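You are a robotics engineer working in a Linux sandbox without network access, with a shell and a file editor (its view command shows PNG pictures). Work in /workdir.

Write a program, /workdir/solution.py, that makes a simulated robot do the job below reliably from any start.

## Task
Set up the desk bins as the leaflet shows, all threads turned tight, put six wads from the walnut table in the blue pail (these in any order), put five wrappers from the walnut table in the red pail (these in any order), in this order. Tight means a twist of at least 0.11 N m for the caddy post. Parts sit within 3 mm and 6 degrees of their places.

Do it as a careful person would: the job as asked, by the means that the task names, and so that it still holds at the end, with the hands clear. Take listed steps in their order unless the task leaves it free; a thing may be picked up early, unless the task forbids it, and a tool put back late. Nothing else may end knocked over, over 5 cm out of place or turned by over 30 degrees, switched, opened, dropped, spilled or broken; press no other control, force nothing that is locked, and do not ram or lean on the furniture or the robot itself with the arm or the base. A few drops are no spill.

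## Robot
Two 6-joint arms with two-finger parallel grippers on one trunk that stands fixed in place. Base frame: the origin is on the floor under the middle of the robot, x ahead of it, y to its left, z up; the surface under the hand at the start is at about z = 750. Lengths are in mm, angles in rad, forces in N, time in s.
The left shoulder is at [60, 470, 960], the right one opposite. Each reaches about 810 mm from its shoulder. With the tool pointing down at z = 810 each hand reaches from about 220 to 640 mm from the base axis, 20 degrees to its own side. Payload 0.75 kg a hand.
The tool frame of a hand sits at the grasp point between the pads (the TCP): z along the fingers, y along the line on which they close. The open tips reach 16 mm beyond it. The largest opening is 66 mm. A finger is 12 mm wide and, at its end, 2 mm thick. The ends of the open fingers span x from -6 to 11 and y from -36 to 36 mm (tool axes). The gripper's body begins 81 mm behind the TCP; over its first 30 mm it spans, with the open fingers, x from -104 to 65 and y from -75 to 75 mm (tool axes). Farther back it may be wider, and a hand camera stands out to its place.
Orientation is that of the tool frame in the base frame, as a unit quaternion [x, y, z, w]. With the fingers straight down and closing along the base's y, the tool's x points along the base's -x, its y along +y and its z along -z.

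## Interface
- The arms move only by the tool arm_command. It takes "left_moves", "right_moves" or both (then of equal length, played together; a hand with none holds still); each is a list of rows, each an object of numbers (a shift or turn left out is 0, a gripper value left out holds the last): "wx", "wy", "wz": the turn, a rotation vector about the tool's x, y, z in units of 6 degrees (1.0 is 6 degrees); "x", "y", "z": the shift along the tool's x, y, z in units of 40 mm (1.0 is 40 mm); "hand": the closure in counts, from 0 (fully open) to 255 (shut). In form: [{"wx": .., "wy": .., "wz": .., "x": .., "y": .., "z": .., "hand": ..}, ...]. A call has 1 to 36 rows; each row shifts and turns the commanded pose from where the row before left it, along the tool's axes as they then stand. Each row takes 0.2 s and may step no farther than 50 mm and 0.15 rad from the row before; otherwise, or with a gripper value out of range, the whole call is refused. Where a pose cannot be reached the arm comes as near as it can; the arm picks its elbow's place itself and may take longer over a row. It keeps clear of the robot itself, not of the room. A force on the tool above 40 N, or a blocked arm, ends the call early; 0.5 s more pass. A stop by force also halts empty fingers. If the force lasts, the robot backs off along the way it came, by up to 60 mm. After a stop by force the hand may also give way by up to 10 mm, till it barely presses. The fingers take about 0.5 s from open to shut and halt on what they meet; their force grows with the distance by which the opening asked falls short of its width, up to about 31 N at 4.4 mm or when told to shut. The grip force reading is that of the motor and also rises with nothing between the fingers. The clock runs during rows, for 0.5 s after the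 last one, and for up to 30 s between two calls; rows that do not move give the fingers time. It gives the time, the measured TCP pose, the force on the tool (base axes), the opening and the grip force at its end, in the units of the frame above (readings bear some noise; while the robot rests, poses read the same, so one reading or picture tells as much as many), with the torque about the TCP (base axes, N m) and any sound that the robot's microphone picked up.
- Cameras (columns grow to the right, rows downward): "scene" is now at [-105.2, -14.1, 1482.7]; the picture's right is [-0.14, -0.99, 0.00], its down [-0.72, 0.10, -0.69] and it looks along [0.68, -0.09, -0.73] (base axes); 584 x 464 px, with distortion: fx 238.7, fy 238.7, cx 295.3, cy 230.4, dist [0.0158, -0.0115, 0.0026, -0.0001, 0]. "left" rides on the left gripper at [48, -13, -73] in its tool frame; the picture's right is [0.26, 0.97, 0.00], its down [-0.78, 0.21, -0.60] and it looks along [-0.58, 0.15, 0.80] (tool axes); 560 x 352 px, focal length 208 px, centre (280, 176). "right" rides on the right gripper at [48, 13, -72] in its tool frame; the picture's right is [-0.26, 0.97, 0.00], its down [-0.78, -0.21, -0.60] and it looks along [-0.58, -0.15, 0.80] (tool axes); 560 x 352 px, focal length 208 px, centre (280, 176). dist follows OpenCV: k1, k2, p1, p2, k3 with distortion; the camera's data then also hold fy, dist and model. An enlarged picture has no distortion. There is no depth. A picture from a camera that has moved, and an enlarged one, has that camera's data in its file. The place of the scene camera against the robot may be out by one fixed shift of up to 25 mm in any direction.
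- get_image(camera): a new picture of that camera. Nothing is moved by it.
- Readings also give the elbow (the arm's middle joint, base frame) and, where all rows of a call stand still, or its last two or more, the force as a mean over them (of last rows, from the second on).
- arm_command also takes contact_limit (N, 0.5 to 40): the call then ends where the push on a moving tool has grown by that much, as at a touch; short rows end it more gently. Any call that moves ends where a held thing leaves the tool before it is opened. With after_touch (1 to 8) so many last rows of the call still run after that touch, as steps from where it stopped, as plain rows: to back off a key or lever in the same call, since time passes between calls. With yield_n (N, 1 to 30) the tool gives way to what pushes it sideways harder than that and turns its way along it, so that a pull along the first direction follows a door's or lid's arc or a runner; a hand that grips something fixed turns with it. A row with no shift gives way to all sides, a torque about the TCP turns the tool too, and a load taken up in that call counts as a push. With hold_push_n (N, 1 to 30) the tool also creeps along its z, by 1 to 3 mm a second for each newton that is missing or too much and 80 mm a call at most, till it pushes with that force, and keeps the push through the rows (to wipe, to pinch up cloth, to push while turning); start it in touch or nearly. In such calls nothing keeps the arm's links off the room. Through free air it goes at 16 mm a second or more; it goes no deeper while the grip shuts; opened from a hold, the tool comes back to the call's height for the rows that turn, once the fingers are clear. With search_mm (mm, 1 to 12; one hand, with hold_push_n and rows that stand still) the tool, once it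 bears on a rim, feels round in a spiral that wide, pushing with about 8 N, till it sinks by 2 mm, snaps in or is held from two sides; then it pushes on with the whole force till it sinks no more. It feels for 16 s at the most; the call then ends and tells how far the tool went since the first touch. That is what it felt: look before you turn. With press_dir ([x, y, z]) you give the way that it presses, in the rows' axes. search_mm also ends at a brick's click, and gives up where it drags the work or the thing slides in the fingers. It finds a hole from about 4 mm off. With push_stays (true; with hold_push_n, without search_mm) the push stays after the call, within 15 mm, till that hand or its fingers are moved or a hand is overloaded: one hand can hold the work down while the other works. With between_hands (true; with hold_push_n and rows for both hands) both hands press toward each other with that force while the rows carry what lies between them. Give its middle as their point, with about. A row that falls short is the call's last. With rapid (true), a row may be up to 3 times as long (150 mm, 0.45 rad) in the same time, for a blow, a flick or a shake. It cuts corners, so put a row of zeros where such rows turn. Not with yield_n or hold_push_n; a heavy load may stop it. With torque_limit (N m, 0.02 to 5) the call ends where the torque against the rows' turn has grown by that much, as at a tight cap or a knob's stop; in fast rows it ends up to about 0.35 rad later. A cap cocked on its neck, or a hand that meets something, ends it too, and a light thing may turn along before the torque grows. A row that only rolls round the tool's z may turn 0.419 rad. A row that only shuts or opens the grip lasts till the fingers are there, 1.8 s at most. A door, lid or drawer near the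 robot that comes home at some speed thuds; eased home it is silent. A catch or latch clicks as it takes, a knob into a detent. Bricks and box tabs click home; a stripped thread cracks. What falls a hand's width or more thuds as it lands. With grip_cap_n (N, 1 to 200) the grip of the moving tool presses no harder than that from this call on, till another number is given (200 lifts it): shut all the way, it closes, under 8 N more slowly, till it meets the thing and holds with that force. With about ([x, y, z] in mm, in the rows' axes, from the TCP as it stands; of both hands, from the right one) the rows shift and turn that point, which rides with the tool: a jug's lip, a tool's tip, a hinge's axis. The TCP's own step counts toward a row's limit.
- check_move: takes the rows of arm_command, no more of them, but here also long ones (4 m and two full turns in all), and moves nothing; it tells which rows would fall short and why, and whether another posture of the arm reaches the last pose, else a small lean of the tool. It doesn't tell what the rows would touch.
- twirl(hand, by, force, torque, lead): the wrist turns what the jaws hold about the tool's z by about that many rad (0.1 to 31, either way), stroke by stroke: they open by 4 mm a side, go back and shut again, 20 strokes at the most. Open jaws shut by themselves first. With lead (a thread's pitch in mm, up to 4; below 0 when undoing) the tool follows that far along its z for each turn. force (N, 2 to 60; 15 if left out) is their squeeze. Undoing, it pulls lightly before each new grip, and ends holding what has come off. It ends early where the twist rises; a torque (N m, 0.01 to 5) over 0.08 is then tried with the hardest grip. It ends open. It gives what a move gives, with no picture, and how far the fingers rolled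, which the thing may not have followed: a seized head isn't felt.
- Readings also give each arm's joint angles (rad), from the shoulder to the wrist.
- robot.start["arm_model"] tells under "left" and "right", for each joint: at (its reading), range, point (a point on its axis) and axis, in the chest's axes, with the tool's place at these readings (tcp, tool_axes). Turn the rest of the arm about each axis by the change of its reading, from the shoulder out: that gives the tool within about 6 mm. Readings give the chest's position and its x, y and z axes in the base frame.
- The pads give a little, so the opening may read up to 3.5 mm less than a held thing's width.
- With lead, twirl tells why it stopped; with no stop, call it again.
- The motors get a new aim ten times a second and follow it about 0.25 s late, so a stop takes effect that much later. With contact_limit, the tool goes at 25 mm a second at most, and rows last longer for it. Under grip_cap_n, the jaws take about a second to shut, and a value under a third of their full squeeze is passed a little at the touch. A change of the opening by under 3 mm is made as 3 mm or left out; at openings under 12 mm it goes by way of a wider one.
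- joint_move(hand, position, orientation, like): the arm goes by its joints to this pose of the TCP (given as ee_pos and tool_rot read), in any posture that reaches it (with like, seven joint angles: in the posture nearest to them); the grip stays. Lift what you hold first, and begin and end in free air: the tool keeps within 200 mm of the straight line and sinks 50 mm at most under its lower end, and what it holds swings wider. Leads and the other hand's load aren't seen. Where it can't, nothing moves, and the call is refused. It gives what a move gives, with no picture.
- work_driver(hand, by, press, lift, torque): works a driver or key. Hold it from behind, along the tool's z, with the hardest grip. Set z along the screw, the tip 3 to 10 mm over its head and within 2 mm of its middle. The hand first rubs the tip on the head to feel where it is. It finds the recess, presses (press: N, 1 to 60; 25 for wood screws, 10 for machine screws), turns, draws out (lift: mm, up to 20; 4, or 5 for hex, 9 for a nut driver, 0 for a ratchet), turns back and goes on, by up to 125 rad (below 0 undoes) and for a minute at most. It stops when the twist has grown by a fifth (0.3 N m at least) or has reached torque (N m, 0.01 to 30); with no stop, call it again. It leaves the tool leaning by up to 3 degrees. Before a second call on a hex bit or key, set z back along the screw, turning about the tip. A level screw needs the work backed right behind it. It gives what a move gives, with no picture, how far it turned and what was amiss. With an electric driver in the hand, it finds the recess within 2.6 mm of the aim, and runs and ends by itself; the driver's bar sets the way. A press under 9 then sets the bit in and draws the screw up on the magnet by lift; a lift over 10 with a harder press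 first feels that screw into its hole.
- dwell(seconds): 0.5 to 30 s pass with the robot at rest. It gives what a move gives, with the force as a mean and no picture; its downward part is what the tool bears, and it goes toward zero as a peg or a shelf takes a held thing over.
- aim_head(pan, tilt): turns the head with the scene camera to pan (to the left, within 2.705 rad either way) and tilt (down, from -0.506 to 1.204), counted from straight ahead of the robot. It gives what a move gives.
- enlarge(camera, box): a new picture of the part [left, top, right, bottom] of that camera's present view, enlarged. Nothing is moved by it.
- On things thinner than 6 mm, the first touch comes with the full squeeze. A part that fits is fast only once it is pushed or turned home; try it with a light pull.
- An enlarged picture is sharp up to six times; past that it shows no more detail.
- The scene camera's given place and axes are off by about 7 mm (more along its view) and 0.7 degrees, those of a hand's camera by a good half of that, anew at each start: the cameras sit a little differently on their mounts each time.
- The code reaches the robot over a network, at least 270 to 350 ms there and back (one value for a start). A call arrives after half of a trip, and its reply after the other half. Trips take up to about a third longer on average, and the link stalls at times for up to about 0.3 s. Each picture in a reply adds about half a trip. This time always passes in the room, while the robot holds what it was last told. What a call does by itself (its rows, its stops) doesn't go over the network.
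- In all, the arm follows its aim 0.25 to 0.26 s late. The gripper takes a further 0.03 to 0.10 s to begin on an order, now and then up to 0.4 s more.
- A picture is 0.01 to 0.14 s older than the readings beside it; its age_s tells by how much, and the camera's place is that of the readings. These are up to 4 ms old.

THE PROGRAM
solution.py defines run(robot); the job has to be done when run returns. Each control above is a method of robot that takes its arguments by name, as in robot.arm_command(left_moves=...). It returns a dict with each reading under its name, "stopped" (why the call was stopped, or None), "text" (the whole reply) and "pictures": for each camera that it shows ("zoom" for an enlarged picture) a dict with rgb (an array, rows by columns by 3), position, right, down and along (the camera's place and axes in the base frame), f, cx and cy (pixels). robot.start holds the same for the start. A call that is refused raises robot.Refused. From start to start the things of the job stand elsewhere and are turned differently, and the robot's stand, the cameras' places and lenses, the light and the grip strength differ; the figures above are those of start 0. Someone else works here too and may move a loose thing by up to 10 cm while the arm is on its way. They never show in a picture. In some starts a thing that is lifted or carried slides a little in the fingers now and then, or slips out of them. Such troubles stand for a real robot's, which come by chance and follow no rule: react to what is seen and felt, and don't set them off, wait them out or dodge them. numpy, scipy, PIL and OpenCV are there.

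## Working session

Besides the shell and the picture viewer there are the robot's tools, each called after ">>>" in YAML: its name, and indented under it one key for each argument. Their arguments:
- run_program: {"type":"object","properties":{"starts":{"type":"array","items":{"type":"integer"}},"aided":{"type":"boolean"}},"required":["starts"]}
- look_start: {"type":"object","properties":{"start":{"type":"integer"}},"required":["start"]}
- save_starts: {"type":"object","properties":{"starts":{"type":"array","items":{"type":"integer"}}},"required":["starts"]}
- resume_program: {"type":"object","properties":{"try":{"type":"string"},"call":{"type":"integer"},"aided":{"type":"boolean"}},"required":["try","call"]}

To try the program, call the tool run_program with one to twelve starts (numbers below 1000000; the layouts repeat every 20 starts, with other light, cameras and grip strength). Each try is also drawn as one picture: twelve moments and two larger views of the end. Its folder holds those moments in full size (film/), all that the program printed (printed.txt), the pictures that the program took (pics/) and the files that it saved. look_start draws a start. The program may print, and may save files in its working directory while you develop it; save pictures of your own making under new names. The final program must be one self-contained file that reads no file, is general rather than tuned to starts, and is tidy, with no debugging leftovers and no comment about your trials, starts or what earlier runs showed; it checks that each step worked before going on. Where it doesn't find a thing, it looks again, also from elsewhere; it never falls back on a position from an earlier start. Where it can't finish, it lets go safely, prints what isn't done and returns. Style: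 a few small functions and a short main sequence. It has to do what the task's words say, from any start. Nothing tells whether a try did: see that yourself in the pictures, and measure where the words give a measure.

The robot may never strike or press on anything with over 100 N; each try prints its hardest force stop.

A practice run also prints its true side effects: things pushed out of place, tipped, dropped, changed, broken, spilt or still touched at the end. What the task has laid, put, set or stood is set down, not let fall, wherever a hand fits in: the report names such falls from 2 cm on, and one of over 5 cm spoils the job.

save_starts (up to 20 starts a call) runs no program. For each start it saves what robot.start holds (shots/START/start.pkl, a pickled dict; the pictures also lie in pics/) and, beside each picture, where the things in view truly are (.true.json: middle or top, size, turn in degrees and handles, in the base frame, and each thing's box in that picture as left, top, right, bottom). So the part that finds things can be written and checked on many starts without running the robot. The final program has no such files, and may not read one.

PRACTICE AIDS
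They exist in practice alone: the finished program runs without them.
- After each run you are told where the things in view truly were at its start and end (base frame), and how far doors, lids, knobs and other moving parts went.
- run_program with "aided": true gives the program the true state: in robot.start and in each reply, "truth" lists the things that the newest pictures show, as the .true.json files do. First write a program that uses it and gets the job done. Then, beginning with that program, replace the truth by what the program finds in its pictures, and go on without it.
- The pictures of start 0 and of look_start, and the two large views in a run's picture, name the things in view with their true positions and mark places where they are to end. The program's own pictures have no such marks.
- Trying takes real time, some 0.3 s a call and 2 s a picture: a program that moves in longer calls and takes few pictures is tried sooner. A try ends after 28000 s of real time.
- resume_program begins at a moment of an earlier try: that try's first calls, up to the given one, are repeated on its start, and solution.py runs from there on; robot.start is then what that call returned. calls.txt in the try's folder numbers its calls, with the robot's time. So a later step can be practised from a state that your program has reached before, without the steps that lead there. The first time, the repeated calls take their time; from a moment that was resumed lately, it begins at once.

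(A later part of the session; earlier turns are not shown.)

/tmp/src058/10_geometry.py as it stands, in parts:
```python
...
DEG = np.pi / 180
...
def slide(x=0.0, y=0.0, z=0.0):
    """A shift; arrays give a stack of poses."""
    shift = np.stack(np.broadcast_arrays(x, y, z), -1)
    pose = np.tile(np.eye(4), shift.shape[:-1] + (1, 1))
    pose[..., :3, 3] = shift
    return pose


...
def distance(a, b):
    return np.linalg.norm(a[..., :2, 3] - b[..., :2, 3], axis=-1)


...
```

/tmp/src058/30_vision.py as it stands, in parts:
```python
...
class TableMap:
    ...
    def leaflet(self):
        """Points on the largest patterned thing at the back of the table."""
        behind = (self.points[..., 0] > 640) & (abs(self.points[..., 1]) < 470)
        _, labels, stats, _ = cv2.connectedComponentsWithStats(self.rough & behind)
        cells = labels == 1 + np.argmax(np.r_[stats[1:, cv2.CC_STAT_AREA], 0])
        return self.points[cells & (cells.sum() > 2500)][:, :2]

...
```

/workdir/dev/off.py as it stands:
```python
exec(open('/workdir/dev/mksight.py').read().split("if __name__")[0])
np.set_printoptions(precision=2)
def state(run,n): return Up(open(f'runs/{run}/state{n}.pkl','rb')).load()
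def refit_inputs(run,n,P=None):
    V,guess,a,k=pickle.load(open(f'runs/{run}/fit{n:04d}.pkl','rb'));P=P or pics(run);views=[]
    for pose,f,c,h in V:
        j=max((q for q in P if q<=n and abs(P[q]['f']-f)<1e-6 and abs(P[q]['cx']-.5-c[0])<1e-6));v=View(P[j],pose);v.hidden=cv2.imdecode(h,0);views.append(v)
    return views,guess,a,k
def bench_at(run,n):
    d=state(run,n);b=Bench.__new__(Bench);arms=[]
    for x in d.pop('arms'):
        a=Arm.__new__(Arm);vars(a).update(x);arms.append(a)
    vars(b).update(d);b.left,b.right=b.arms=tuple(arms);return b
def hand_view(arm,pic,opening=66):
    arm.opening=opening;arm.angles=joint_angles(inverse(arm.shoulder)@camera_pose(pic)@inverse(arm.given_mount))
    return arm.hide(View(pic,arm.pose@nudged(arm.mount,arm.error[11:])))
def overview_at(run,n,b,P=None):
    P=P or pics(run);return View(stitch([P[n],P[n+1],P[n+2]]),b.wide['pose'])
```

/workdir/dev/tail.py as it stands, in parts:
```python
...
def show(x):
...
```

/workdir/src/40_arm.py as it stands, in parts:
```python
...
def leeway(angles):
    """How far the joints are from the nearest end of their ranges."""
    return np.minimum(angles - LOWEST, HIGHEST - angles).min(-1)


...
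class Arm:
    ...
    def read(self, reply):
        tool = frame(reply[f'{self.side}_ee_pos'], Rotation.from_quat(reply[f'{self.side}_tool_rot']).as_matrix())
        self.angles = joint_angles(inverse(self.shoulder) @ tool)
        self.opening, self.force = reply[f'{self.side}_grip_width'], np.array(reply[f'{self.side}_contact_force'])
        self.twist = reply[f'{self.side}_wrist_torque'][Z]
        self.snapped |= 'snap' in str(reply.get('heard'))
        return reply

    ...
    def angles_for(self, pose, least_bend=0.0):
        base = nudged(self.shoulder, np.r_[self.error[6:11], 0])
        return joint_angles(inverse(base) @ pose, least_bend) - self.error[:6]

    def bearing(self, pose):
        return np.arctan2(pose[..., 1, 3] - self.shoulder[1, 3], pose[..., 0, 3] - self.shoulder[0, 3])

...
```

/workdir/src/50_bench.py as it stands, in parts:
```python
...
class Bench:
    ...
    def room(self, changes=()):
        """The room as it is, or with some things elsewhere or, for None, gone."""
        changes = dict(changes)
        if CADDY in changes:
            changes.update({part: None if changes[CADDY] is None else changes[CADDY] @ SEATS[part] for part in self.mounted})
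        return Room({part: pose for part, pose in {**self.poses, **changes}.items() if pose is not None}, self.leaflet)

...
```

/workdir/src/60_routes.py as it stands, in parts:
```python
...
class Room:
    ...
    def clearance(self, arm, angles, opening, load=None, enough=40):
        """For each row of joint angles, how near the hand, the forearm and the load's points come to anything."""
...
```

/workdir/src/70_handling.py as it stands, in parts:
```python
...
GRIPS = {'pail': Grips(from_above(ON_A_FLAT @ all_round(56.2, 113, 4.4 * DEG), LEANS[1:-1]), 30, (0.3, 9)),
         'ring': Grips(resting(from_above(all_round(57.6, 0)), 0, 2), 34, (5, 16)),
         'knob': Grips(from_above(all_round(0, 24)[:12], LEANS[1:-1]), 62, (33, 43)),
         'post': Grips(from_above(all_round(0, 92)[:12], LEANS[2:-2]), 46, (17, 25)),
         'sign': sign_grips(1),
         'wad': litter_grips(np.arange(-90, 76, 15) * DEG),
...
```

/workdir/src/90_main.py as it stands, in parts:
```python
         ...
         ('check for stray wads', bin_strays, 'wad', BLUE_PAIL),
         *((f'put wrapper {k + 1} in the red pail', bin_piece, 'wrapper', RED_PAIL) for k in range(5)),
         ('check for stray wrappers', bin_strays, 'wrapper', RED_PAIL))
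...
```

>>> run_program:
  starts: [56,57,58,59,60,61,62,63]

```text
start 56: the program ran to its end; ended at 329 s after 232 calls; force stops 0; side effects: none; picture: runs/059_start56/film.png
truly, at the start (base frame, mm): bin caddy middle [578.0, -4.0, 765.0], turned -92.0 degrees; blue pail middle [613.0, 228.0, 810.0], turned -84.0 degrees; blue sign middle [339.0, -352.0, 779.0], turned -93.0 degrees; red pail middle [612.0, -289.0, 810.0], turned -5.0 degrees; red sign middle [304.0, -350.0, 779.0], turned -93.0 degrees; caddy post middle [374.0, -353.0, 834.0], turned 87.0 degrees; carrying knob middle [460.0, 440.0, 767.0], turned 117.0 degrees; yellow pail ring middle [780.0, 423.0, 758.0], turned -106.0 degrees; green pail ring middle [595.0, -478.0, 758.0], turned -75.0 degrees; wad middle [332.0, 330.0, 761.0], turned 63.0 degrees; wad middle [346.0, -442.0, 763.0], turned 155.0 degrees; wad middle [396.0, 112.0, 763.0], turned -31.0 degrees; wad middle [337.0, -55.0, 762.0], turned -136.0 degrees; wad middle [318.0, 238.0, 762.0], turned -4.0 degrees; wad middle [330.0, 24.0, 763.0], turned -64.0 degrees; wrapper middle [360.0, -214.0, 759.0], turned 109.0 degrees
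truly, at the end (base frame, mm): bin caddy middle [578.0, -4.0, 765.0], turned -92.0 degrees; blue pail middle [613.0, 228.0, 810.0], turned -84.0 degrees; blue sign middle [339.0, -352.0, 779.0], turned -93.0 degrees; red pail middle [612.0, -289.0, 810.0], turned -5.0 degrees; red sign middle [304.0, -350.0, 779.0], turned -93.0 degrees; caddy post middle [374.0, -353.0, 834.0], turned 87.0 degrees; carrying knob middle [460.0, 440.0, 767.0], turned 117.0 degrees; yellow pail ring middle [780.0, 423.0, 758.0], turned -106.0 degrees; green pail ring middle [595.0, -478.0, 758.0], turned -75.0 degrees; wad middle [393.0, 356.0, 763.0], turned -18.0 degrees; wad middle [411.0, 295.0, 762.0], turned 134.0 degrees; wad middle [356.0, 419.0, 763.0], turned -30.0 degrees; wad middle [332.0, 330.0, 761.0], turned 63.0 degrees; wad middle [318.0, 238.0, 762.0], turned -4.0 degrees; wrapper middle [505.0, -354.0, 759.0], turned -113.0 degrees; wrapper middle [554.0, 330.0, 760.0], turned 99.0 degrees
[142] trouble fetch_caddy 1 : the wrapper is in the caddy's way
[152] trouble fetch_caddy 1 : the wrapper is in the caddy's way
[160] trouble fetch_caddy 1 : the wrapper is in the caddy's way
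[168] trouble fetch_caddy 1 : the wrapper is in the caddy's way
[176] trouble fetch_caddy 1 : the wrapper is in the caddy's way
[184] trouble fetch_caddy 1 : the wrapper is in the caddy's way
[192] trouble fetch_caddy 1 : the wrapper is in the caddy's way
[200] trouble fetch_caddy 1 : the wrapper is in the caddy's way
[208] trouble fetch_caddy 1 : the wrapper is in the caddy's way
[216] trouble fetch_caddy 1 : the wrapper is in the caddy's way
[224] trouble fetch_caddy 1 : the wrapper is in the caddy's way
[232] trouble fetch_caddy 1 : the wrapper is in the caddy's way
[232] FAILED attempt Trouble(Trouble("the wrapper is in the caddy's way"))

start 57: the program ran to its end; ended at 2573 s after 1340 calls; force stops 0; side effects: none; picture: runs/059_start57/film.png
truly, at the start (base frame, mm): bin caddy middle [499.0, 137.0, 765.0], turned -75.0 degrees; blue pail middle [595.0, 380.0, 810.0], turned -86.0 degrees; blue sign middle [477.0, -309.0, 779.0], turned -101.0 degrees; red pail middle [595.0, -105.0, 810.0], turned -90.0 degrees; red sign middle [442.0, -302.0, 779.0], turned -101.0 degrees; caddy post middle [511.0, -315.0, 834.0], turned 79.0 degrees; carrying knob middle [439.0, 532.0, 767.0], turned 95.0 degrees; yellow pail ring middle [553.0, 655.0, 758.0], turned 162.0 degrees; green pail ring middle [620.0, -258.0, 758.0], turned -91.0 degrees; wad middle [735.0, 432.0, 761.0], turned -47.0 degrees; wad middle [477.0, -402.0, 763.0], turned -172.0 degrees; wad middle [422.0, -160.0, 762.0], turned 4.0 degrees; wad middle [376.0, -280.0, 763.0], turned 178.0 degrees; wad middle [559.0, 518.0, 762.0], turned 61.0 degrees; wad middle [360.0, 429.0, 763.0], turned -124.0 degrees; wrapper middle [442.0, 410.0, 760.0], turned -102.0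 degrees
truly, at the end (base frame, mm): bin caddy middle [341.0, -11.0, 765.0], turned -90.0 degrees; blue pail middle [356.0, 68.0, 818.0], turned -90.0 degrees; blue sign middle [280.0, 68.0, 779.0], turned -91.0 degrees; red pail middle [355.0, -93.0, 818.0], turned -88.0 degrees; red sign middle [280.0, -90.0, 779.0], turned -91.0 degrees; caddy post middle [355.0, -11.0, 842.0], turned -1.0 degrees; carrying knob middle [355.0, -11.0, 923.0], turned -25.0 degrees; yellow pail ring middle [356.0, 68.0, 874.0], turned 40.0 degrees; green pail ring middle [355.0, -93.0, 874.0], turned -65.0 degrees; wad middle [338.0, 43.0, 784.0], turned -175.0 degrees; blue pail top [356.0, 68.0, 762.0], turned -90.0 degrees; wad middle [353.0, 70.0, 775.0], turned 147.0 degrees; wad middle [375.0, 98.0, 780.0], turned -36.0 degrees; wad middle [390.0, 64.0, 783.0], turned 114.0 degrees; wad middle [354.0, 84.0, 798.0], turned -34.0 degrees; wrapper middle [346.0, -105.0, 772.0], turned -29.0 degrees
[685] trouble bin_piece wad blue pail : the wad has slipped out of the fingers
[704] trouble bin_piece wad blue pail : the fingers missed the wad
[806] trouble bin_piece wrapper red pail : the wrapper has slipped out of the fingers
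[914] trouble bin_piece wrapper red pail : no further wrapper is to be had
[954] trouble bin_piece wrapper red pail : no further wrapper is to be had
[992] trouble bin_piece wrapper red pail : no further wrapper is to be had
[1031] trouble bin_piece wrapper red pail : no further wrapper is to be had
[1069] trouble bin_piece wrapper red pail : no further wrapper is to be had
[1109] trouble bin_piece wrapper red pail : no further wrapper is to be had
[1148] trouble bin_piece wrapper red pail : no further wrapper is to be had
[1186] trouble bin_piece wrapper red pail : no further wrapper is to be had
[1225] trouble bin_piece wrapper red pail : no further wrapper is to be had
[1263] trouble bin_piece wrapper red pail : no further wrapper is to be had
[1301] trouble bin_piece wrapper red pail : no further wrapper is to be had
[1340] trouble bin_piece wrapper red pail : no further wrapper is to be had
[1340] FAILED attempt Trouble(Trouble('no further wrapper is to be had'))

start 58: the program ran to its end; ended at 1325 s after 832 calls; force stops 0; side effects: bins blue sign is still touched; picture: runs/059_start58/film.png
truly, at the start (base frame, mm): bin caddy middle [560.0, -64.0, 765.0], turned -92.0 degrees; blue pail middle [631.0, 233.0, 810.0], turned 83.0 degrees; blue sign middle [445.0, -480.0, 779.0], turned -77.0 degrees; red pail middle [595.0, -305.0, 810.0], turned -90.0 degrees; red sign middle [411.0, -488.0, 779.0], turned -77.0 degrees; caddy post middle [479.0, -472.0, 834.0], turned 103.0 degrees; carrying knob middle [519.0, 252.0, 767.0], turned -67.0 degrees; yellow pail ring middle [620.0, 456.0, 758.0], turned 49.0 degrees; green pail ring middle [597.0, -489.0, 758.0], turned -82.0 degrees; wad middle [426.0, 99.0, 763.0], turned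 -164.0 degrees; wad middle [433.0, -66.0, 763.0], turned 93.0 degrees; wad middle [362.0, 340.0, 762.0], turned 39.0 degrees; wad middle [283.0, -421.0, 762.0], turned -67.0 degrees; wad middle [298.0, 70.0, 761.0], turned 0.0 degrees; wad middle [481.0, -327.0, 763.0], turned 105.0 degrees; wrapper middle [512.0, 158.0, 760.0], turned 11.0 degrees
truly, at the end (base frame, mm): bin caddy middle [323.0, -2.0, 765.0], turned -91.0 degrees; blue pail middle [339.0, 80.0, 818.0], turned -91.0 degrees; blue sign middle [275.0, 512.0, 1046.0], turned -1.0 degrees; red pail middle [337.0, -82.0, 818.0], turned -92.0 degrees; red sign middle [261.0, -80.0, 779.0], turned -91.0 degrees; caddy post middle [337.0, -2.0, 842.0], turned 88.0 degrees; carrying knob middle [337.0, -2.0, 923.0], turned -127.0 degrees; yellow pail ring middle [339.0, 80.0, 874.0], turned -12.0 degrees; green pail ring middle [337.0, -82.0, 874.0], turned 9.0 degrees; wad middle [295.0, 313.0, 761.0], turned -1.0 degrees; blue pail top [339.0, 80.0, 762.0], turned -91.0 degrees; wad middle [318.0, 397.0, 763.0], turned -74.0 degrees; wad middle [345.0, 243.0, 763.0], turned -138.0 degrees; wad middle [283.0, -421.0, 762.0], turned -67.0 degrees; wad middle [362.0, 340.0, 762.0], turned 39.0 degrees; wad middle [481.0, -327.0, 763.0], turned 105.0 degrees
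[656] trouble press_ring green ring : the green ring is no longer where it was
[761] trouble mount blue sign . : the left arm was stopped: out of reach
[781] trouble mount blue sign . : the left arm was stopped: out of reach
[787] trouble mount blue sign . : the left arm has no clear way
[792] trouble mount blue sign . : the left arm has no clear way
[797] trouble mount blue sign . : the left arm has no clear way
[802] trouble mount blue sign . : the left arm has no clear way
[807] trouble mount blue sign . : the left arm has no clear way
[812] trouble mount blue sign . : the left arm has no clear way
[817] trouble mount blue sign . : the left arm has no clear way
[822] trouble mount blue sign . : the left arm has no clear way
[827] trouble mount blue sign . : the left arm has no clear way
[832] trouble mount blue sign . : the left arm has no clear way
[832] FAILED attempt Trouble(Trouble('the left arm has no clear way'))

start 59: the program ran to its end; ended at 2630 s after 1359 calls; force stops 0; side effects: none; picture: runs/059_start59/film.png
truly, at the start (base frame, mm): bin caddy middle [549.0, -165.0, 765.0], turned -93.0 degrees; blue pail middle [634.0, 78.0, 810.0], turned -163.0 degrees; blue sign middle [445.0, -542.0, 779.0], turned -100.0 degrees; red pail middle [667.0, -406.0, 810.0], turned -78.0 degrees; red sign middle [411.0, -536.0, 779.0], turned -100.0 degrees; caddy post middle [480.0, -548.0, 834.0], turned 80.0 degrees; carrying knob middle [311.0, 253.0, 767.0], turned 12.0 degrees; yellow pail ring middle [720.0, 292.0, 758.0], turned -65.0 degrees; green pail ring middle [664.0, -601.0, 758.0], turned -129.0 degrees; wad middle [353.0, -372.0, 762.0], turned 125.0 degrees; wad middle [346.0, -266.0, 763.0], turned -19.0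 degrees; wad middle [337.0, -587.0, 763.0], turned -158.0 degrees; wad middle [490.0, 124.0, 762.0], turned -113.0 degrees; wad middle [415.0, -152.0, 763.0], turned -15.0 degrees; wad middle [545.0, 405.0, 761.0], turned -171.0 degrees; wrapper middle [348.0, -488.0, 760.0], turned 87.0 degrees
truly, at the end (base frame, mm): bin caddy middle [333.0, -14.0, 765.0], turned -93.0 degrees; blue pail middle [353.0, 65.0, 818.0], turned -92.0 degrees; blue sign middle [277.0, 69.0, 779.0], turned -93.0 degrees; red pail middle [342.0, -96.0, 818.0], turned -94.0 degrees; red sign middle [268.0, -90.0, 779.0], turned -93.0 degrees; caddy post middle [347.0, -14.0, 842.0], turned -88.0 degrees; carrying knob middle [347.0, -14.0, 923.0], turned 82.0 degrees; yellow pail ring middle [353.0, 65.0, 874.0], turned -71.0 degrees; green pail ring middle [342.0, -96.0, 874.0], turned -12.0 degrees; blue pail top [353.0, 65.0, 762.0], turned -92.0 degrees; wad middle [336.0, 90.0, 774.0], turned 33.0 degrees; wad middle [370.0, 95.0, 792.0], turned 9.0 degrees; wad middle [384.0, 72.0, 781.0], turned -51.0 degrees; wrapper middle [337.0, -88.0, 772.0], turned -50.0 degrees; red pail top [342.0, -96.0, 762.0], turned -94.0 degrees; wrapper middle [361.0, -79.0, 781.0], turned 130.0 degrees
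[939] trouble bin_piece wrapper red pail : no further wrapper is to be had
[977] trouble bin_piece wrapper red pail : no further wrapper is to be had
[1015] trouble bin_piece wrapper red pail : no further wrapper is to be had
[1053] trouble bin_piece wrapper red pail : no further wrapper is to be had
[1092] trouble bin_piece wrapper red pail : no further wrapper is to be had
[1130] trouble bin_piece wrapper red pail : no further wrapper is to be had
[1168] trouble bin_piece wrapper red pail : no further wrapper is to be had
[1206] trouble bin_piece wrapper red pail : no further wrapper is to be had
[1244] trouble bin_piece wrapper red pail : no further wrapper is to be had
[1282] trouble bin_piece wrapper red pail : no further wrapper is to be had
[1321] trouble bin_piece wrapper red pail : no further wrapper is to be had
[1359] trouble bin_piece wrapper red pail : no further wrapper is to be had
[1359] FAILED attempt Trouble(Trouble('no further wrapper is to be had'))

start 60: the program ran to its end; ended at 2915 s after 1501 calls; force stops 0; side effects: none; picture: runs/059_start60/film.png
truly, at the start (base frame, mm): bin caddy middle [580.0, -99.0, 765.0], turned -88.0 degrees; blue pail middle [664.0, 139.0, 810.0], turned 90.0 degrees; blue sign middle [516.0, -536.0, 779.0], turned -112.0 degrees; red pail middle [629.0, -343.0, 810.0], turned 171.0 degrees; red sign middle [484.0, -523.0, 779.0], turned -112.0 degrees; caddy post middle [549.0, -549.0, 834.0], turned 68.0 degrees; carrying knob middle [599.0, 267.0, 767.0], turned -85.0 degrees; yellow pail ring middle [749.0, 300.0, 758.0], turned -24.0 degrees; green pail ring middle [684.0, -509.0, 758.0], turned 98.0 degrees; wad middle [388.0, -365.0, 763.0], turned -69.0 degrees; blue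 pail top [664.0, 139.0, 754.0], turned 90.0 degrees; wad middle [368.0, 16.0, 763.0], turned -30.0 degrees; wad middle [478.0, -347.0, 763.0], turned -31.0 degrees; wad middle [297.0, -339.0, 762.0], turned -31.0 degrees; wad middle [430.0, 150.0, 761.0], turned -76.0 degrees; wad middle [348.0, 145.0, 762.0], turned 12.0 degrees
truly, at the end (base frame, mm): bin caddy middle [353.0, -21.0, 765.0], turned -91.0 degrees; blue pail middle [367.0, 61.0, 818.0], turned -91.0 degrees; blue sign middle [293.0, 61.0, 779.0], turned -91.0 degrees; red pail middle [367.0, -102.0, 818.0], turned -92.0 degrees; red sign middle [291.0, -100.0, 779.0], turned -91.0 degrees; caddy post middle [367.0, -21.0, 842.0], turned 18.0 degrees; carrying knob middle [367.0, -21.0, 923.0], turned -146.0 degrees; yellow pail ring middle [367.0, 61.0, 874.0], turned -25.0 degrees; green pail ring middle [367.0, -102.0, 874.0], turned -171.0 degrees; wad middle [367.0, 87.0, 779.0], turned -45.0 degrees; blue pail top [367.0, 61.0, 762.0], turned -91.0 degrees; wad middle [367.0, 27.0, 778.0], turned -9.0 degrees; wad middle [361.0, 58.0, 773.0], turned 169.0 degrees; wad middle [400.0, 72.0, 779.0], turned 106.0 degrees; wad middle [388.0, 43.0, 791.0], turned -42.0 degrees; wrapper middle [336.0, -104.0, 775.0], turned -88.0 degrees
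[542] trouble owls_to_front 0.04 : the blue pail's owl does not come to the front
[998] trouble bin_piece wrapper red pail : the fingers missed the wrapper
[1071] trouble bin_piece wrapper red pail : no further wrapper is to be had
[1111] trouble bin_piece wrapper red pail : no further wrapper is to be had
[1150] trouble bin_piece wrapper red pail : no further wrapper is to be had
[1189] trouble bin_piece wrapper red pail : no further wrapper is to be had
[1228] trouble bin_piece wrapper red pail : no further wrapper is to be had
[1267] trouble bin_piece wrapper red pail : no further wrapper is to be had
[1306] trouble bin_piece wrapper red pail : no further wrapper is to be had
[1345] trouble bin_piece wrapper red pail : no further wrapper is to be had
[1384] trouble bin_piece wrapper red pail : no further wrapper is to be had
[1423] trouble bin_piece wrapper red pail : no further wrapper is to be had
[1462] trouble bin_piece wrapper red pail : no further wrapper is to be had
[1501] trouble bin_piece wrapper red pail : no further wrapper is to be had
[1501] FAILED attempt Trouble(Trouble('no further wrapper is to be had'))

start 61: the program ran to its end; ended at 1486 s after 914 calls; force stops 0; side effects: none; picture: runs/059_start61/film.png
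truly, at the start (base frame, mm): bin caddy middle [630.0, -90.0, 765.0], turned -87.0 degrees; blue pail middle [647.0, 147.0, 810.0], turned 8.0 degrees; blue sign middle [505.0, -569.0, 779.0], turned -84.0 degrees; red pail middle [661.0, -368.0, 810.0], turned 101.0 degrees; red sign middle [470.0, -573.0, 779.0], turned -84.0 degrees; caddy post middle [540.0, -565.0, 834.0], turned 96.0 degrees; carrying knob middle [424.0, 258.0, 767.0], turned 85.0 degrees; yellow pail ring middle [739.0, 331.0, 758.0], turned -157.0 degrees; green pail ring middle [768.0, -543.0, 758.0], turned 145.0 degrees; wad middle [474.0, -65.0, 763.0], turned -36.0 degrees; wad middle [375.0, -2.0, 763.0], turned 25.0 degrees; wad middle [491.0, -144.0, 762.0], turned 149.0 degrees; wad middle [420.0, 357.0, 761.0], turned -63.0 degrees; wad middle [477.0, -444.0, 763.0], turned -166.0 degrees; wad middle [394.0, -548.0, 762.0], turned 8.0 degrees; wrapper middle [467.0, 175.0, 760.0], turned 178.0 degrees
truly, at the end (base frame, mm): bin caddy middle [333.0, 10.0, 765.0], turned -91.0 degrees; blue pail middle [348.0, 92.0, 818.0], turned -91.0 degrees; blue sign middle [503.0, -569.0, 779.0], turned -83.0 degrees; red pail middle [347.0, -72.0, 818.0], turned -92.0 degrees; red sign middle [468.0, -573.0, 779.0], turned -83.0 degrees; caddy post middle [347.0, 10.0, 842.0], turned 45.0 degrees; carrying knob middle [347.0, 10.0, 923.0], turned 53.0 degrees; yellow pail ring middle [348.0, 92.0, 875.0], turned -156.0 degrees; green pail ring middle [768.0, -543.0, 758.0], turned 145.0 degrees; wad middle [325.0, 338.0, 763.0], turned 114.0 degrees; blue pail top [348.0, 92.0, 762.0], turned -91.0 degrees; wad middle [272.0, 276.0, 763.0], turned 103.0 degrees; wad middle [281.0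, -253.0, 762.0], turned 147.0 degrees; wad middle [420.0, 357.0, 761.0], turned -63.0 degrees; wad middle [477.0, -444.0, 763.0], turned -166.0 degrees; wad middle [394.0, -548.0, 762.0], turned 8.0 degrees
[120] trouble fetch_caddy 1 : the wrapper has slipped out of the fingers
[149] trouble fetch_caddy 1 : the wrapper has slipped out of the fingers
[179] trouble fetch_caddy 1 : the wrapper has slipped out of the fingers
[210] trouble fetch_caddy 1 : the wrapper has slipped out of the fingers
[237] trouble fetch_caddy 1 : the wrapper has slipped out of the fingers
[804] trouble press_ring yellow ring : the yellow ring is no longer where it was
[814] trouble press_ring yellow ring : the yellow ring is no longer where it was
[824] trouble press_ring yellow ring : the yellow ring is no longer where it was
[834] trouble press_ring yellow ring : the yellow ring is no longer where it was
[844] trouble press_ring yellow ring : the yellow ring is no longer where it was
[854] trouble press_ring yellow ring : the yellow ring is no longer where it was
[864] trouble press_ring yellow ring : the yellow ring is no longer where it was
[874] trouble press_ring yellow ring : the yellow ring is no longer where it was
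[884] trouble press_ring yellow ring : the yellow ring is no longer where it was
[894] trouble press_ring yellow ring : the yellow ring is no longer where it was
[904] trouble press_ring yellow ring : the yellow ring is no longer where it was
[914] trouble press_ring yellow ring : the yellow ring is no longer where it was
[914] FAILED attempt Trouble(Trouble('the yellow ring is no longer where it was'))

start 62: the program ran to its end; ended at 1474 s after 849 calls; force stops 0; side effects: none; picture: runs/059_start62/film.png
truly, at the start (base frame, mm): bin caddy middle [536.0, -160.0, 765.0], turned -90.0 degrees; blue pail middle [643.0, 77.0, 810.0], turned 6.0 degrees; blue sign middle [451.0, -562.0, 779.0], turned -86.0 degrees; red pail middle [632.0, -403.0, 810.0], turned -87.0 degrees; red sign middle [416.0, -565.0, 779.0], turned -86.0 degrees; caddy post middle [486.0, -560.0, 834.0], turned 94.0 degrees; carrying knob middle [436.0, 371.0, 767.0], turned 7.0 degrees; yellow pail ring middle [583.0, 230.0, 758.0], turned -84.0 degrees; green pail ring middle [702.0, -593.0, 758.0], turned -126.0 degrees; wad middle [516.0, 385.0, 761.0], turned 166.0 degrees; wad middle [308.0, -569.0, 762.0], turned 166.0 degrees; wad middle [694.0, -207.0, 763.0], turned 60.0 degrees; wad middle [309.0, 269.0, 762.0], turned 42.0 degrees; wad middle [429.0, 57.0, 763.0], turned 91.0 degrees; wad middle [506.0, -373.0, 763.0], turned -177.0 degrees; wrapper middle [321.0, -173.0, 760.0], turned 150.0 degrees
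truly, at the end (base frame, mm): bin caddy middle [323.0, 6.0, 765.0], turned -90.0 degrees; blue pail middle [336.0, 84.0, 818.0], turned -89.0 degrees; blue sign middle [263.0, 86.0, 779.0], turned -90.0 degrees; red pail middle [337.0, -76.0, 818.0], turned -90.0 degrees; red sign middle [263.0, -73.0, 779.0], turned -90.0 degrees; caddy post middle [337.0, 6.0, 842.0], turned -131.0 degrees; carrying knob middle [337.0, 6.0, 923.0], turned -54.0 degrees; yellow pail ring middle [336.0, 84.0, 874.0], turned -114.0 degrees; green pail ring middle [337.0, -76.0, 874.0], turned -36.0 degrees; wad middle [327.0, 89.0, 775.0], turned -162.0 degrees; blue pail top [336.0, 84.0, 762.0], turned -89.0 degrees; wad middle [361.0, 63.0, 776.0], turned 38.0 degrees; wad middle [356.0, 108.0, 777.0], turned 141.0 degrees; wad middle [337.0, 75.0, 793.0], turned 86.0 degrees; wad middle [348.0, 118.0, 804.0], turned -14.0 degrees; wad middle [369.0, 91.0, 800.0], turned 28.0 degrees
[849] DONE

start 63: the program ran to its end; ended at 2632 s after 1349 calls; force stops 0; side effects: none; picture: runs/059_start63/film.png
truly, at the start (base frame, mm): bin caddy middle [616.0, 103.0, 765.0], turned -85.0 degrees; blue pail middle [640.0, 370.0, 810.0], turned -84.0 degrees; blue sign middle [485.0, -315.0, 779.0], turned -90.0 degrees; red pail middle [687.0, -163.0, 810.0], turned -101.0 degrees; red sign middle [450.0, -315.0, 779.0], turned -90.0 degrees; caddy post middle [520.0, -315.0, 834.0], turned 90.0 degrees; carrying knob middle [575.0, 491.0, 767.0], turned -90.0 degrees; yellow pail ring middle [767.0, 570.0, 758.0], turned -134.0 degrees; green pail ring middle [687.0, -331.0, 758.0], turned -107.0 degrees; wad middle [535.0, 302.0, 763.0], turned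 -100.0 degrees; wad middle [294.0, 55.0, 763.0], turned 72.0 degrees; wad middle [569.0, -139.0, 763.0], turned -7.0 degrees; wad middle [386.0, 314.0, 762.0], turned 172.0 degrees; wad middle [435.0, 398.0, 761.0], turned -159.0 degrees; wad middle [274.0, -313.0, 762.0], turned -61.0 degrees; wrapper middle [448.0, 514.0, 760.0], turned -126.0 degrees
truly, at the end (base frame, mm): bin caddy middle [347.0, 17.0, 765.0], turned -91.0 degrees; blue pail middle [361.0, 98.0, 818.0], turned -88.0 degrees; blue sign middle [288.0, 98.0, 779.0], turned -92.0 degrees; red pail middle [361.0, -65.0, 818.0], turned -92.0 degrees; red sign middle [285.0, -61.0, 779.0], turned -91.0 degrees; caddy post middle [361.0, 16.0, 842.0], turned -76.0 degrees; carrying knob middle [361.0, 16.0, 923.0], turned 179.0 degrees; yellow pail ring middle [361.0, 98.0, 874.0], turned 134.0 degrees; green pail ring middle [361.0, -65.0, 874.0], turned -48.0 degrees; wad middle [363.0, 93.0, 775.0], turned 117.0 degrees; blue pail top [361.0, 98.0, 762.0], turned -88.0 degrees; wad middle [393.0, 106.0, 806.0], turned 105.0 degrees; wad middle [393.0, 109.0, 777.0], turned -68.0 degrees; wad middle [327.0, 91.0, 782.0], turned -37.0 degrees; wad middle [342.0, 126.0, 776.0], turned -147.0 degrees; wad middle [364.0, 109.0, 796.0], turned 121.0 degrees
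[815] trouble bin_piece wrapper red pail : the wrapper has slipped out of the fingers
[837] trouble bin_piece wrapper red pail : the wrapper did not come up
[929] trouble bin_piece wrapper red pail : no further wrapper is to be had
[967] trouble bin_piece wrapper red pail : no further wrapper is to be had
[1005] trouble bin_piece wrapper red pail : no further wrapper is to be had
[1043] trouble bin_piece wrapper red pail : no further wrapper is to be had
[1081] trouble bin_piece wrapper red pail : no further wrapper is to be had
[1120] trouble bin_piece wrapper red pail : no further wrapper is to be had
[1159] trouble bin_piece wrapper red pail : no further wrapper is to be had
[1197] trouble bin_piece wrapper red pail : no further wrapper is to be had
[1235] trouble bin_piece wrapper red pail : no further wrapper is to be had
[1273] trouble bin_piece wrapper red pail : no further wrapper is to be had
[1311] trouble bin_piece wrapper red pail : no further wrapper is to be had
[1349] trouble bin_piece wrapper red pail : no further wrapper is to be had
[1349] FAILED attempt Trouble(Trouble('no further wrapper is to be had'))
```

```bash
cd /workdir && python3 - <<'E'
import cv2,numpy as np,glob
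ims=[]
for s in (57,59,60,63):
    im=cv2.imread(f'runs/059_start{s}/film.png');print(im.shape,sorted(glob.glob(f'runs/059_start{s}/film/*'))[-3:])
E
for s in 57 59 60 63; do echo $s; awk '/STEP put wrapper|STEP check for stray/{print} /> close_in/&&f{print} /STEP put wrapper 1/{f=1}' runs/059_start$s/trace.txt | cut -c1-60 | tr '\n' ';' | sed 's/> close_in//g; s/STEP put//g; s/in the red pail//g' | cut -c1-700; echo; done
```

```text
(1000, 1280, 3) ['runs/059_start57/film/09_1738s.png', 'runs/059_start57/film/10_2374s.png', 'runs/059_start57/film/11_2573s.png']
(1000, 1280, 3) ['runs/059_start59/film/09_1705s.png', 'runs/059_start59/film/10_2215s.png', 'runs/059_start59/film/11_2630s.png']
(1000, 1280, 3) ['runs/059_start60/film/09_2085s.png', 'runs/059_start60/film/10_2713s.png', 'runs/059_start60/film/11_2915s.png']
(1000, 1280, 3) ['runs/059_start63/film/09_1662s.png', 'runs/059_start63/film/10_2270s.png', 'runs/059_start63/film/11_2632s.png']
57
[786] STEP check for stray wads;[793]  wrapper 1 ;[793]  right wrapper . <[ 0.   0.  18.9] y180.0 t1;[812]  right wrapper . <[ 0.   0.  20.3] y160.0 t2;[815]  right wrapper . <[ 0.   0.  20.3] y160.0 t2;[831]  wrapper 2 ;[831]  left wrapper . <[ 0.   0.  18.9] y0.0 t10.0;[850]  wrapper 3 ;[850]  left wrapper . <[ 0.   0.  18.5] y180.0 t0.;[867]  wrapper 4 ;[867]  left wrapper . <[ 0.   0.  18.5] y180.0 t0.;[882]  wrapper 5 ;

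59
[830] STEP check for stray wads;[836]  wrapper 1 ;[836]  right wrapper . <[ 0.   0.  19.6] y180.0 t1;[852]  wrapper 2 ;[852]  right wrapper . <[ 0.   0.  19.6] y10.0 t10;[854]  right wrapper . <[ 0.   0.  18.5] y-170.0 t;[871]  wrapper 3 ;[871]  right wrapper . <[ 0.   0.  18.5] y180.0 t0;[887]  wrapper 4 ;[887]  right wrapper . <[ 0.   0.  18.5] y180.0 t0;[905]  wrapper 5 ;

60
[945] STEP check for stray wads;[952]  wrapper 1 ;[952]  right wrapper . <[ 0.   0.  18.9] y180.0 t1;[968]  wrapper 2 ;[968]  right wrapper . <[ 0.   0.  18.5] y180.0 t0;[985]  wrapper 3 ;[985]  right wrapper . <[ 0.   0.  19.9] y150.0 t4;[1005]  left wrapper . <[ 0.   0.  19.6] y-10.0 t1;[1023]  wrapper 4 ;[1023]  left wrapper . <[ 0.   0.  18.5] y180.0 t0;[1038]  wrapper 5 ;

63
[797] STEP check for stray wads;[803]  wrapper 1 ;[803]  right wrapper . <[ 0.   0.  19.6] y-20.0 t1;[821]  right wrapper . <[ 0.   0.  19.6] y-10.0 t1;[824]  right wrapper . <[ 5.   0.  19.6] y180.0 t1;[843]  right wrapper . <[ 0.   0.  18.5] y180.0 t0;[860]  wrapper 2 ;[860]  right wrapper . <[ 0.   0.  18.5] y0.0 t0.0;[876]  wrapper 3 ;[876]  left wrapper . <[ 0.   0.  18.5] y180.0 t0.;[895]  wrapper 4 ;
```

```bash
cd /workdir && python3 - <<'E'
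import cv2,numpy as np,glob,os
ims=[cv2.imread(f'runs/059_start{s}/film.png')[520:] for s in (57,59,60,63)]
M=np.vstack([np.hstack(ims[:2]),np.hstack(ims[2:])]);os.remove('/tmp/m.png');cv2.imwrite('/tmp/m.png',cv2.resize(M,None,fx=.75,fy=.75,interpolation=cv2.INTER_AREA))
E
```

```text
(no output)
```

View /tmp/m.png

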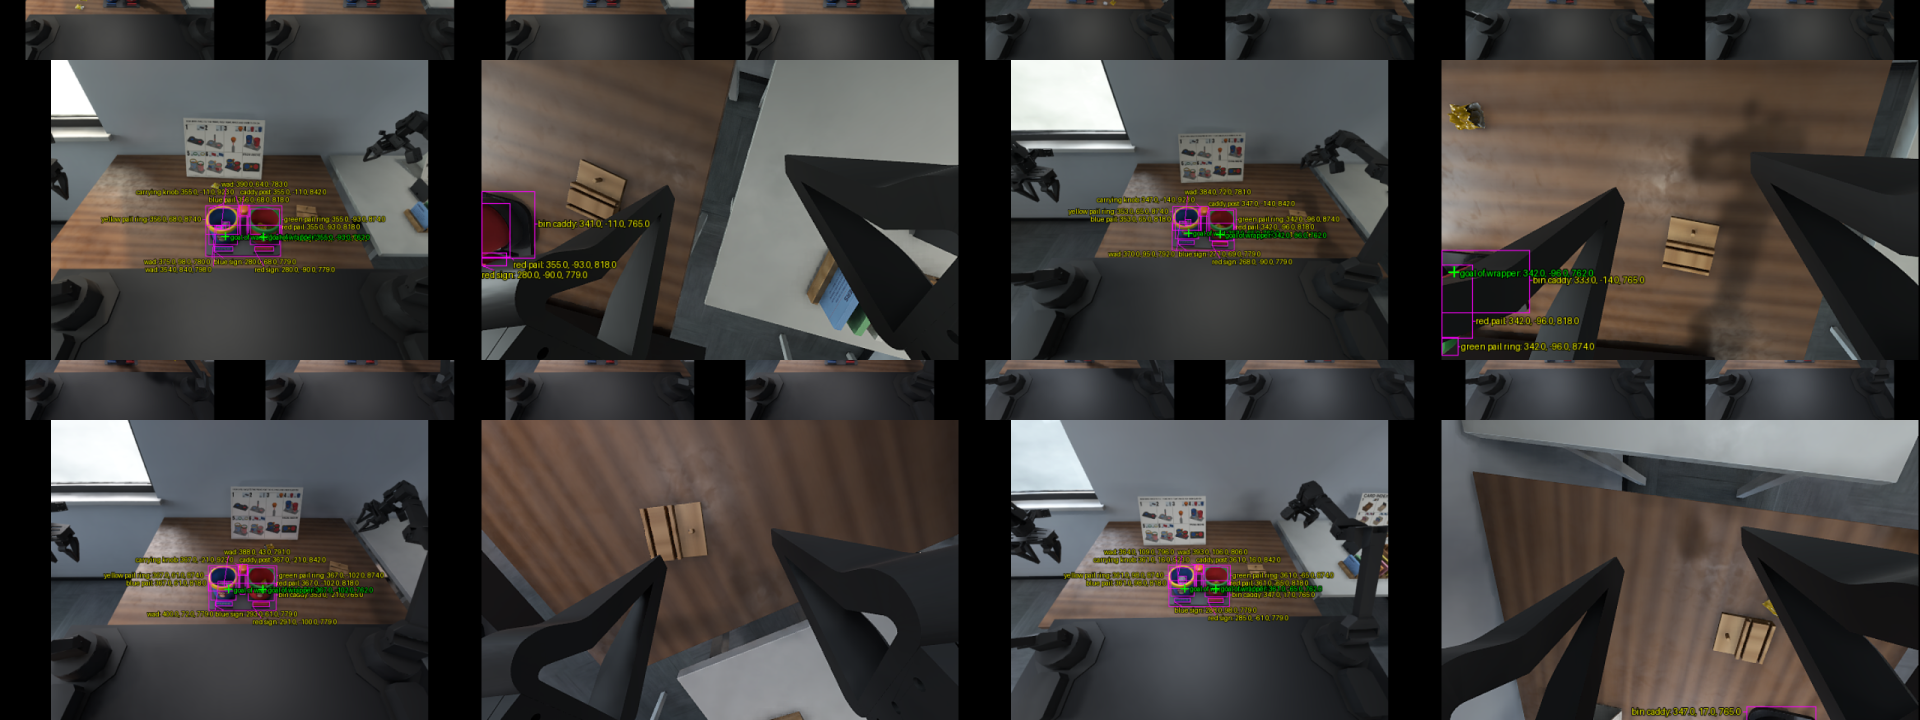

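```bash
cd /workdir && cat > /tmp/a.py <<'E'
exec(open('dev/off.py').read())
for run,n in (('059_start57',914),('059_start59',939),('059_start60',1071),('059_start63',929),('059_start56',142)):
    b=bench_at(run,n);print(run,'leaflet x',b.leaflet[:,0].min(),'decoys',[show(d) for d in b.decoys])
    for p,q in b.poses.items():
        if p.name in('wad','wrapper','rack','caddy'):
            print('  ',p.name,show(q))
            if p.name=='wrapper' and run[-2:]!='56':
                g=GRIPS['wrapper']
                for arm in b.arms:
                    ang=arm.angles_for(q@g.poses[:,None]@slide(z=[0,-25,-65]))
                    free=leeway(ang).min(1)*(np.ptp(ang,axis=1).max(1)<1);rows=np.flatnonzero(free>0.02)
                    gaps=b.room().clearance(arm,ang[rows],g.opening,enough=12).reshape(-1,3).min(1) if len(rows) else [-99]
                    print('     ',arm.side,f'dist {distance(arm.shoulder,q):.0f} bearing {arm.bearing(q)/DEG:.0f}',len(rows),f'{free.max():.2f}',max(gaps))
E
python3 /tmp/a.py; cat > /tmp/b.py <<'E'
import pickle,numpy as np
L=pickle.load(open('/workdir/dev/layouts.pkl','rb'));print(type(L),len(L));x=L[0];print(type(x)); print(x if not isinstance(x,dict) else list(x.items())[:2])
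E
python3 /tmp/b.py | cut -c1-600
```

```text
059_start57 leaflet x 710.5 decoys []
   rack <[ 475.14 -301.68  750.  ] y-100.3 t0.0>
   caddy <[339.21  -4.45 750.  ] y-89.8 t0.0>
   wrapper <[663.22 131.22 750.  ] y69.6 t0.0>
      left dist 692 bearing -29 0 -0.35 -99
      right dist 852 bearing 45 0 -0.36 -99
059_start59 leaflet x 731.5 decoys []
   rack <[ 449.67 -537.34  750.  ] y-99.7 t0.0>
   caddy <[340.04  -8.33 750.  ] y-93.1 t0.0>
   wrapper <[ 668.37 -151.39  750.  ] y101.3 t0.0>
      left dist 870 bearing -46 0 -0.36 -99
      right dist 687 bearing 28 0 -0.06 -99
059_start60 leaflet x 742.0 decoys []
   rack <[ 507.67 -515.59  750.  ] y-110.8 t0.0>
   caddy <[345.97  -2.13 750.  ] y-90.3 t0.0>
   wrapper <[ 689.01 -163.21  750.  ] y95.7 t0.0>
      left dist 893 bearing -45 0 -0.36 -99
      right dist 700 bearing 26 0 -0.09 -99
059_start63 leaflet x 701.5 decoys []
   rack <[ 484.72 -317.86  750.  ] y-89.7 t0.0>
   caddy <[344.46  13.74 750.  ] y-90.5 t0.0>
   wrapper <[ 429.99 -399.13  750.  ] y140.8 t0.0>
      left dist 945 bearing -67 0 -0.36 -99
      right dist 377 bearing 11 505 0.66 -6.4332275
   wrapper <[ 392.16 -423.89  750.  ] y121.3 t0.0>
      left dist 954 bearing -70 0 -0.36 -99
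      right dist 335 bearing 8 543 0.69 -5.7800226
   wrapper <[ 394.56 -397.37  750.  ] y-145.4 t0.0>
      left dist 930 bearing -69 0 -0.36 -99
      right dist 342 bearing 12 353 0.69 -3.5
   wrapper <[ 445.98 -423.2   750.  ] y61.3 t0.0>
      left dist 973 bearing -67 0 -0.36 -99
      right dist 389 bearing 7 508 0.65 -3.5
059_start56 leaflet x 704.5 decoys []
   caddy <[558.16  -9.79 750.  ] y-91.8 t0.0>
   rack <[ 319.95 -358.    750.  ] y-92.3 t0.0>
   wrapper <[236.88  20.73 750.  ] y80.5 t0.0>
   wad <[296.83 231.55 750.  ] y-151.9 t0.0>
   wad <[308.04 323.02 750.  ] y48.9 t0.0>
   wad <[ 328.03 -450.4   750.  ] y152.0 t0.0>
   wrapper <[ 447.35 -272.46  750.  ] y-152.8 t0.0>
   wrapper <[463.44 323.64 750.  ] y96.9 t0.0>
   wad <[370.45 353.81 753.85] y-165.5 t0.7>
   wad <[389.49 289.25 752.86] y125.8 t1.1>
   wrapper <[ 478.71 -360.99  757.14] y-113.5 t0.0>
   wad <[333.24 415.45 759.94] y174.6 t0.5>
   wrapper <[534.23 332.07 752.41] y99.5 t1.8>
<class 'dict'> 12
<class 'dict'>
[('poses', [('caddy', array([[ 3.48994967e-02,  9.99390827e-01,  0.00000000e+00,
         5.80000000e+02],
       [-9.99390827e-01,  3.48994967e-02,  0.00000000e+00,
        -9.90000000e+01],
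       [ 0.00000000e+00,  0.00000000e+00,  1.00000000e+00,
         7.50000000e+02],
       [ 0.00000000e+00,  0.00000000e+00,  0.00000000e+00,
         1.00000000e+00]])), ('blue pail', array([[ 9.96803393e-01, -7.98936553e-02,  3.08676931e-11,
         6.64082844e+02],
       [ 7.98936553e-02,  9.96803393e-01,  8.87858416e-10,
         1.39570469e+02],
       [-1.01703275e-10, -8.82554149e-10,  1.00000000e+00,
         7.50000009e+02],
       [ 0.00000000e+00,  0.00000000e+00,  0.00000000e+00,
         1.00000000e+00]])), ('red pail', array([[ 9.99499535e-01,  3.16335136e-02, -1.60921064e-09,
         6.29598872e+02],
       [-3.16335136e-02,  9.99499535e-01, -2.36471271e-09,
        -3.43218369e+02],
       [ 1.53360111e-09,  2.41443424e-09,  1.00000000e+00,
         7.49999997e+02],
       [ 0.00000000e+00,  0.00000000e+00,  0.00000000e+00,
         1.00000000e+00]])), ('yellow ring', array([[ 9.99864714e-01, -1.64485457e-02, -3.05931614e-09,
         7.49242245e+02],
       [ 1.64485457e-02,  9.99864714e-01,  1.05110510e-09,
         3.00424904e+02],
       [ 3.04161311e-09, -1.10128420e-09,  1.00000000e+00,
         7.49999999e+02],
       [ 0.00000000e+00,  0.00000000e+00,  0.00000000e+00,
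         1.00000000e+00]])), ('green ring', array([[ 9.99646320e-01,  2.65938811e-02, -5.47811007e-10,
         6.83707721e+02],
       [-2.65938811e-02,  9.99646320e-01, -4.07568550e-10,
        -5.08837048e+02],
       [ 5.36778428e-10,  4.21992822e-10,  1.00000000e+00,
         7.49999999e+02],
       [ 0.00000000e+00,  0.00000000e+00,  0.00000000e+00,
         1.00000000e+00]])), ('knob', array([[ 9.98834821e-01,  4.82597111e-02, -8.87442633e-11,
         5.99055299e+02],
       [-4.82597111e-02,  9.98834821e-01,  1.90951875e-10,
         2.66596127e+02],
       [ 9.78561427e-11, -1.86446609e-10,  1.00000000e+00,
         7.49999999e+02],
       [ 0.00000000e+00,  0.00000000e+00,  0.00000000e+00,
         1.00000000e+00]])), ('red sign', array([[-3.72220282e-01,  9.28144419e-01,  1.05529352e-10,
         4.83995166e+02],
       [-9.28144419e-01, -3.72220282e-01,  1.24351861e-10,
        -5.22912112e+02],
       [ 1.54696651e-10, -5.16601945e-11,  1.00000000e+00,
         7.58000000e+02],
       [ 0.00000000e+00,  0.00000000e+00,  0.00000000e+00,
         1.00000000e+00]])), ('blue sign', array([[-3.46971787e-01,  9.37875567e-01,  6.24764052e-11,
         5.16882724e+02],
       [-9.37875567e-01, -3.46971787e-01,  1.14749979e-10,
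        -5.36622593e+02],
       [ 1.29298752e-10, -1.87800886e-11,  1.00000000e+00,
         7.58000000e+02],
       [ 0.00000000e+00,  0.00000000e+00,  0.00000000e+00,
         1.00000000e+00]])), ('post', array([[ 9.99875278e-01, -1.57932759e-02, -7.13718931e-10,
         5.48531992e+02],
       [ 1.57932759e-02,  9.99875278e-01, -8.46330638e-10,
        -5.48618441e+02],
       [ 7.26996248e-10,  8.34953122e-10,  1.00000000e+00,
         7.57999999e+02],
       [ 0.00000000e+00,  0.00000000e+00,  0.00000000e+00,
         1.00000000e+00]])), ('rack', array([[-3.72220282e-01,  9.28144419e-01,  1.05529352e-10,
         5.16480221e+02],
       [-9.28144419e-01, -3.72220282e-01,  1.24351861e-10,
        -5.35939822e+02],
       [ 1.54696651e-10, -5.16601945e-11,  1.00000000e+00,
         7.50000000e+02],
       [ 0.00000000e+00,  0.00000000e+00,  0.00000000e+00,
         1.00000000e+00]])), ('wad', array([[-8.89944131e-01, -4.56069560e-01,  0.00000000e+00,
         2.94932612e+02],
       [ 4.56069560e-01, -8.89944131e-01,  0.00000000e+00,
        -3.37680116e+02],
       [ 0.00000000e+00,  0.00000000e+00,  1.00000000e+00,
         7.50000000e+02],
       [ 0.00000000e+00,  0.00000000e+00,  0.00000000e+00,
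         1.00000000e+00]])), ('wrapper', array([[ 5.65006429e-01, -8.25086502e-01,  0.00000000e+00,
         3.45946389e+02],
       [ 8.25086502e-01,  5.65006429e-01,  0.00000000e+00,
        -5.00249453e+02],
       [ 0.00000000e+00,  0.00000000e+00,  1.00000000e+00,
         7.50000000e+02],
       [ 0.00000000e+00,  0.00000000e+00,  0.00000000e+00,
         1.00000000e+00]])), ('wad', array([[-9.39622109e-01,  3.42213812e-01,  0.00000000e+00,
         3.46907150e+02],
       [-3.42213812e-01, -9.39622109e-01,  0.00000000e+00,
         1.43860973e+02],
       [ 0.00000000e+00,  0.00000000e+00,  1.00000000e+00,
         7.50000000e+02],
       [ 0.00000000e+00,  0.00000000e+00,  0.00000000e+00,
         1.00000000e+00]])), ('wad', array([[-9.91037330e-01, -1.33585220e-01,  0.00000000e+00,
         3.65770294e+02],
       [ 1.33585220e-01, -9.91037330e-01,  0.00000000e+00,
         1.57488849e+01],
       [ 0.00000000e+00,  0.00000000e+00,  1.00000000e+00,
         7.50000000e+02],
       [ 0.00000000e+00,  0.00000000e+00,  0.00000000e+00,
         1.00000000e+00]])), ('wad', array([[-7.38712311e-01, -6.74020861e-01,  0.00000000e+00,
         3.85412821e+02],
       [ 6.74020861e-01, -7.38712311e-01,  0.00000000e+00,
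        -3.63316667e+02],
       [ 0.00000000e+00,  0.00000000e+00,  1.00000000e+00,
         7.50000000e+02],
       [ 0.00000000e+00,  0.00000000e+00,  0.00000000e+00,
         1.00000000e+00]])), ('wad', array([[ 2.98554344e-01, -9.54392636e-01,  0.00000000e+00,
         4.27056300e+02],
       [ 9.54392636e-01,  2.98554344e-01,  0.00000000e+00,
         1.48731903e+02],
       [ 0.00000000e+00,  0.00000000e+00,  1.00000000e+00,
         7.50000000e+02],
       [ 0.00000000e+00,  0.00000000e+00,  0.00000000e+00,
         1.00000000e+00]])), ('wrapper', array([[-4.37725617e-01, -8.99108606e-01,  0.00000000e+00,
         4.33842867e+02],
       [ 8.99108606e-01, -4.37725617e-01,  0.00000000e+00,
        -1.81521361e+02],
       [ 0.00000000e+00,  0.00000000e+00,  1.00000000e+00,
         7.50000000e+02],
       [ 0.00000000e+00,  0.00000000e+00,  0.00000000e+00,
         1.00000000e+00]])), ('wad', array([[-8.85225195e-01, -4.65162717e-01,  0.00000000e+00,
         4.75461278e+02],
       [ 4.65162717e-01, -8.85225195e-01,  0.00000000e+00,
        -3.45997744e+02],
       [ 0.00000000e+00,  0.00000000e+00,  1.00000000e+00,
         7.50000000e+02],
       [ 0.00000000e+00,  0.00000000e+00,  0.00000000e+00,
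         1.00000000e+00]])), ('wrapper', array([[-7.11650312e-01,  7.02533866e-01,  0.00000000e+00,
         5.08396291e+02],
       [-7.02533866e-01, -7.11650312e-01,  0.00000000e+00,
         1.56660106e+02],
       [ 0.00000000e+00,  0.00000000e+00,  1.00000000e+00,
         7.50000000e+02],
       [ 0.00000000e+00,  0.00000000e+00,  0.00000000e+00,
         1.00000000e+00]])), ('wrapper', array([[-8.85204789e-01, -4.65201548e-01,  0.00000000e+00,
         5.02486486e+02],
       [ 4.65201548e-01, -8.85204789e-01,  0.00000000e+00,
         3.73933163e+02],
       [ 0.00000000e+00,  0.00000000e+00,  1.00000000e+00,
         7.50000000e+02],
       [ 0.00000000e+00,  0.00000000e+00,  0.00000000e+00,
         1.00000000e+00]])), ('wrapper', array([[ 2.82282438e-01, -9.59331343e-01,  0.00000000e+00,
         6.94509821e+02],
       [ 9.59331343e-01,  2.82282438e-01,  0.00000000e+00,
        -2.16792485e+02],
       [ 0.00000000e+00,  0.00000000e+00,  1.00000000e+00,
         7.50000000e+02],
       [ 0.00000000e+00,  0.00000000e+00,  0.00000000e+00,
         1.00000000e+00]]))]), ('leaflet', array([[ 930. ,    0. ],
       [ 880. ,  100. ],
       [ 775. ,   53. ],
       [ 769. ,   50. ],
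       [ 767.5,   48.5],
       [ 760. ,   38. ],
       [ 758.5,   32. ],
       [ 752.5, -322. ],
       [ 841. , -406. ],
       [ 868. , -410.5],
       [ 878.5, -410.5]], dtype=float32))]
```

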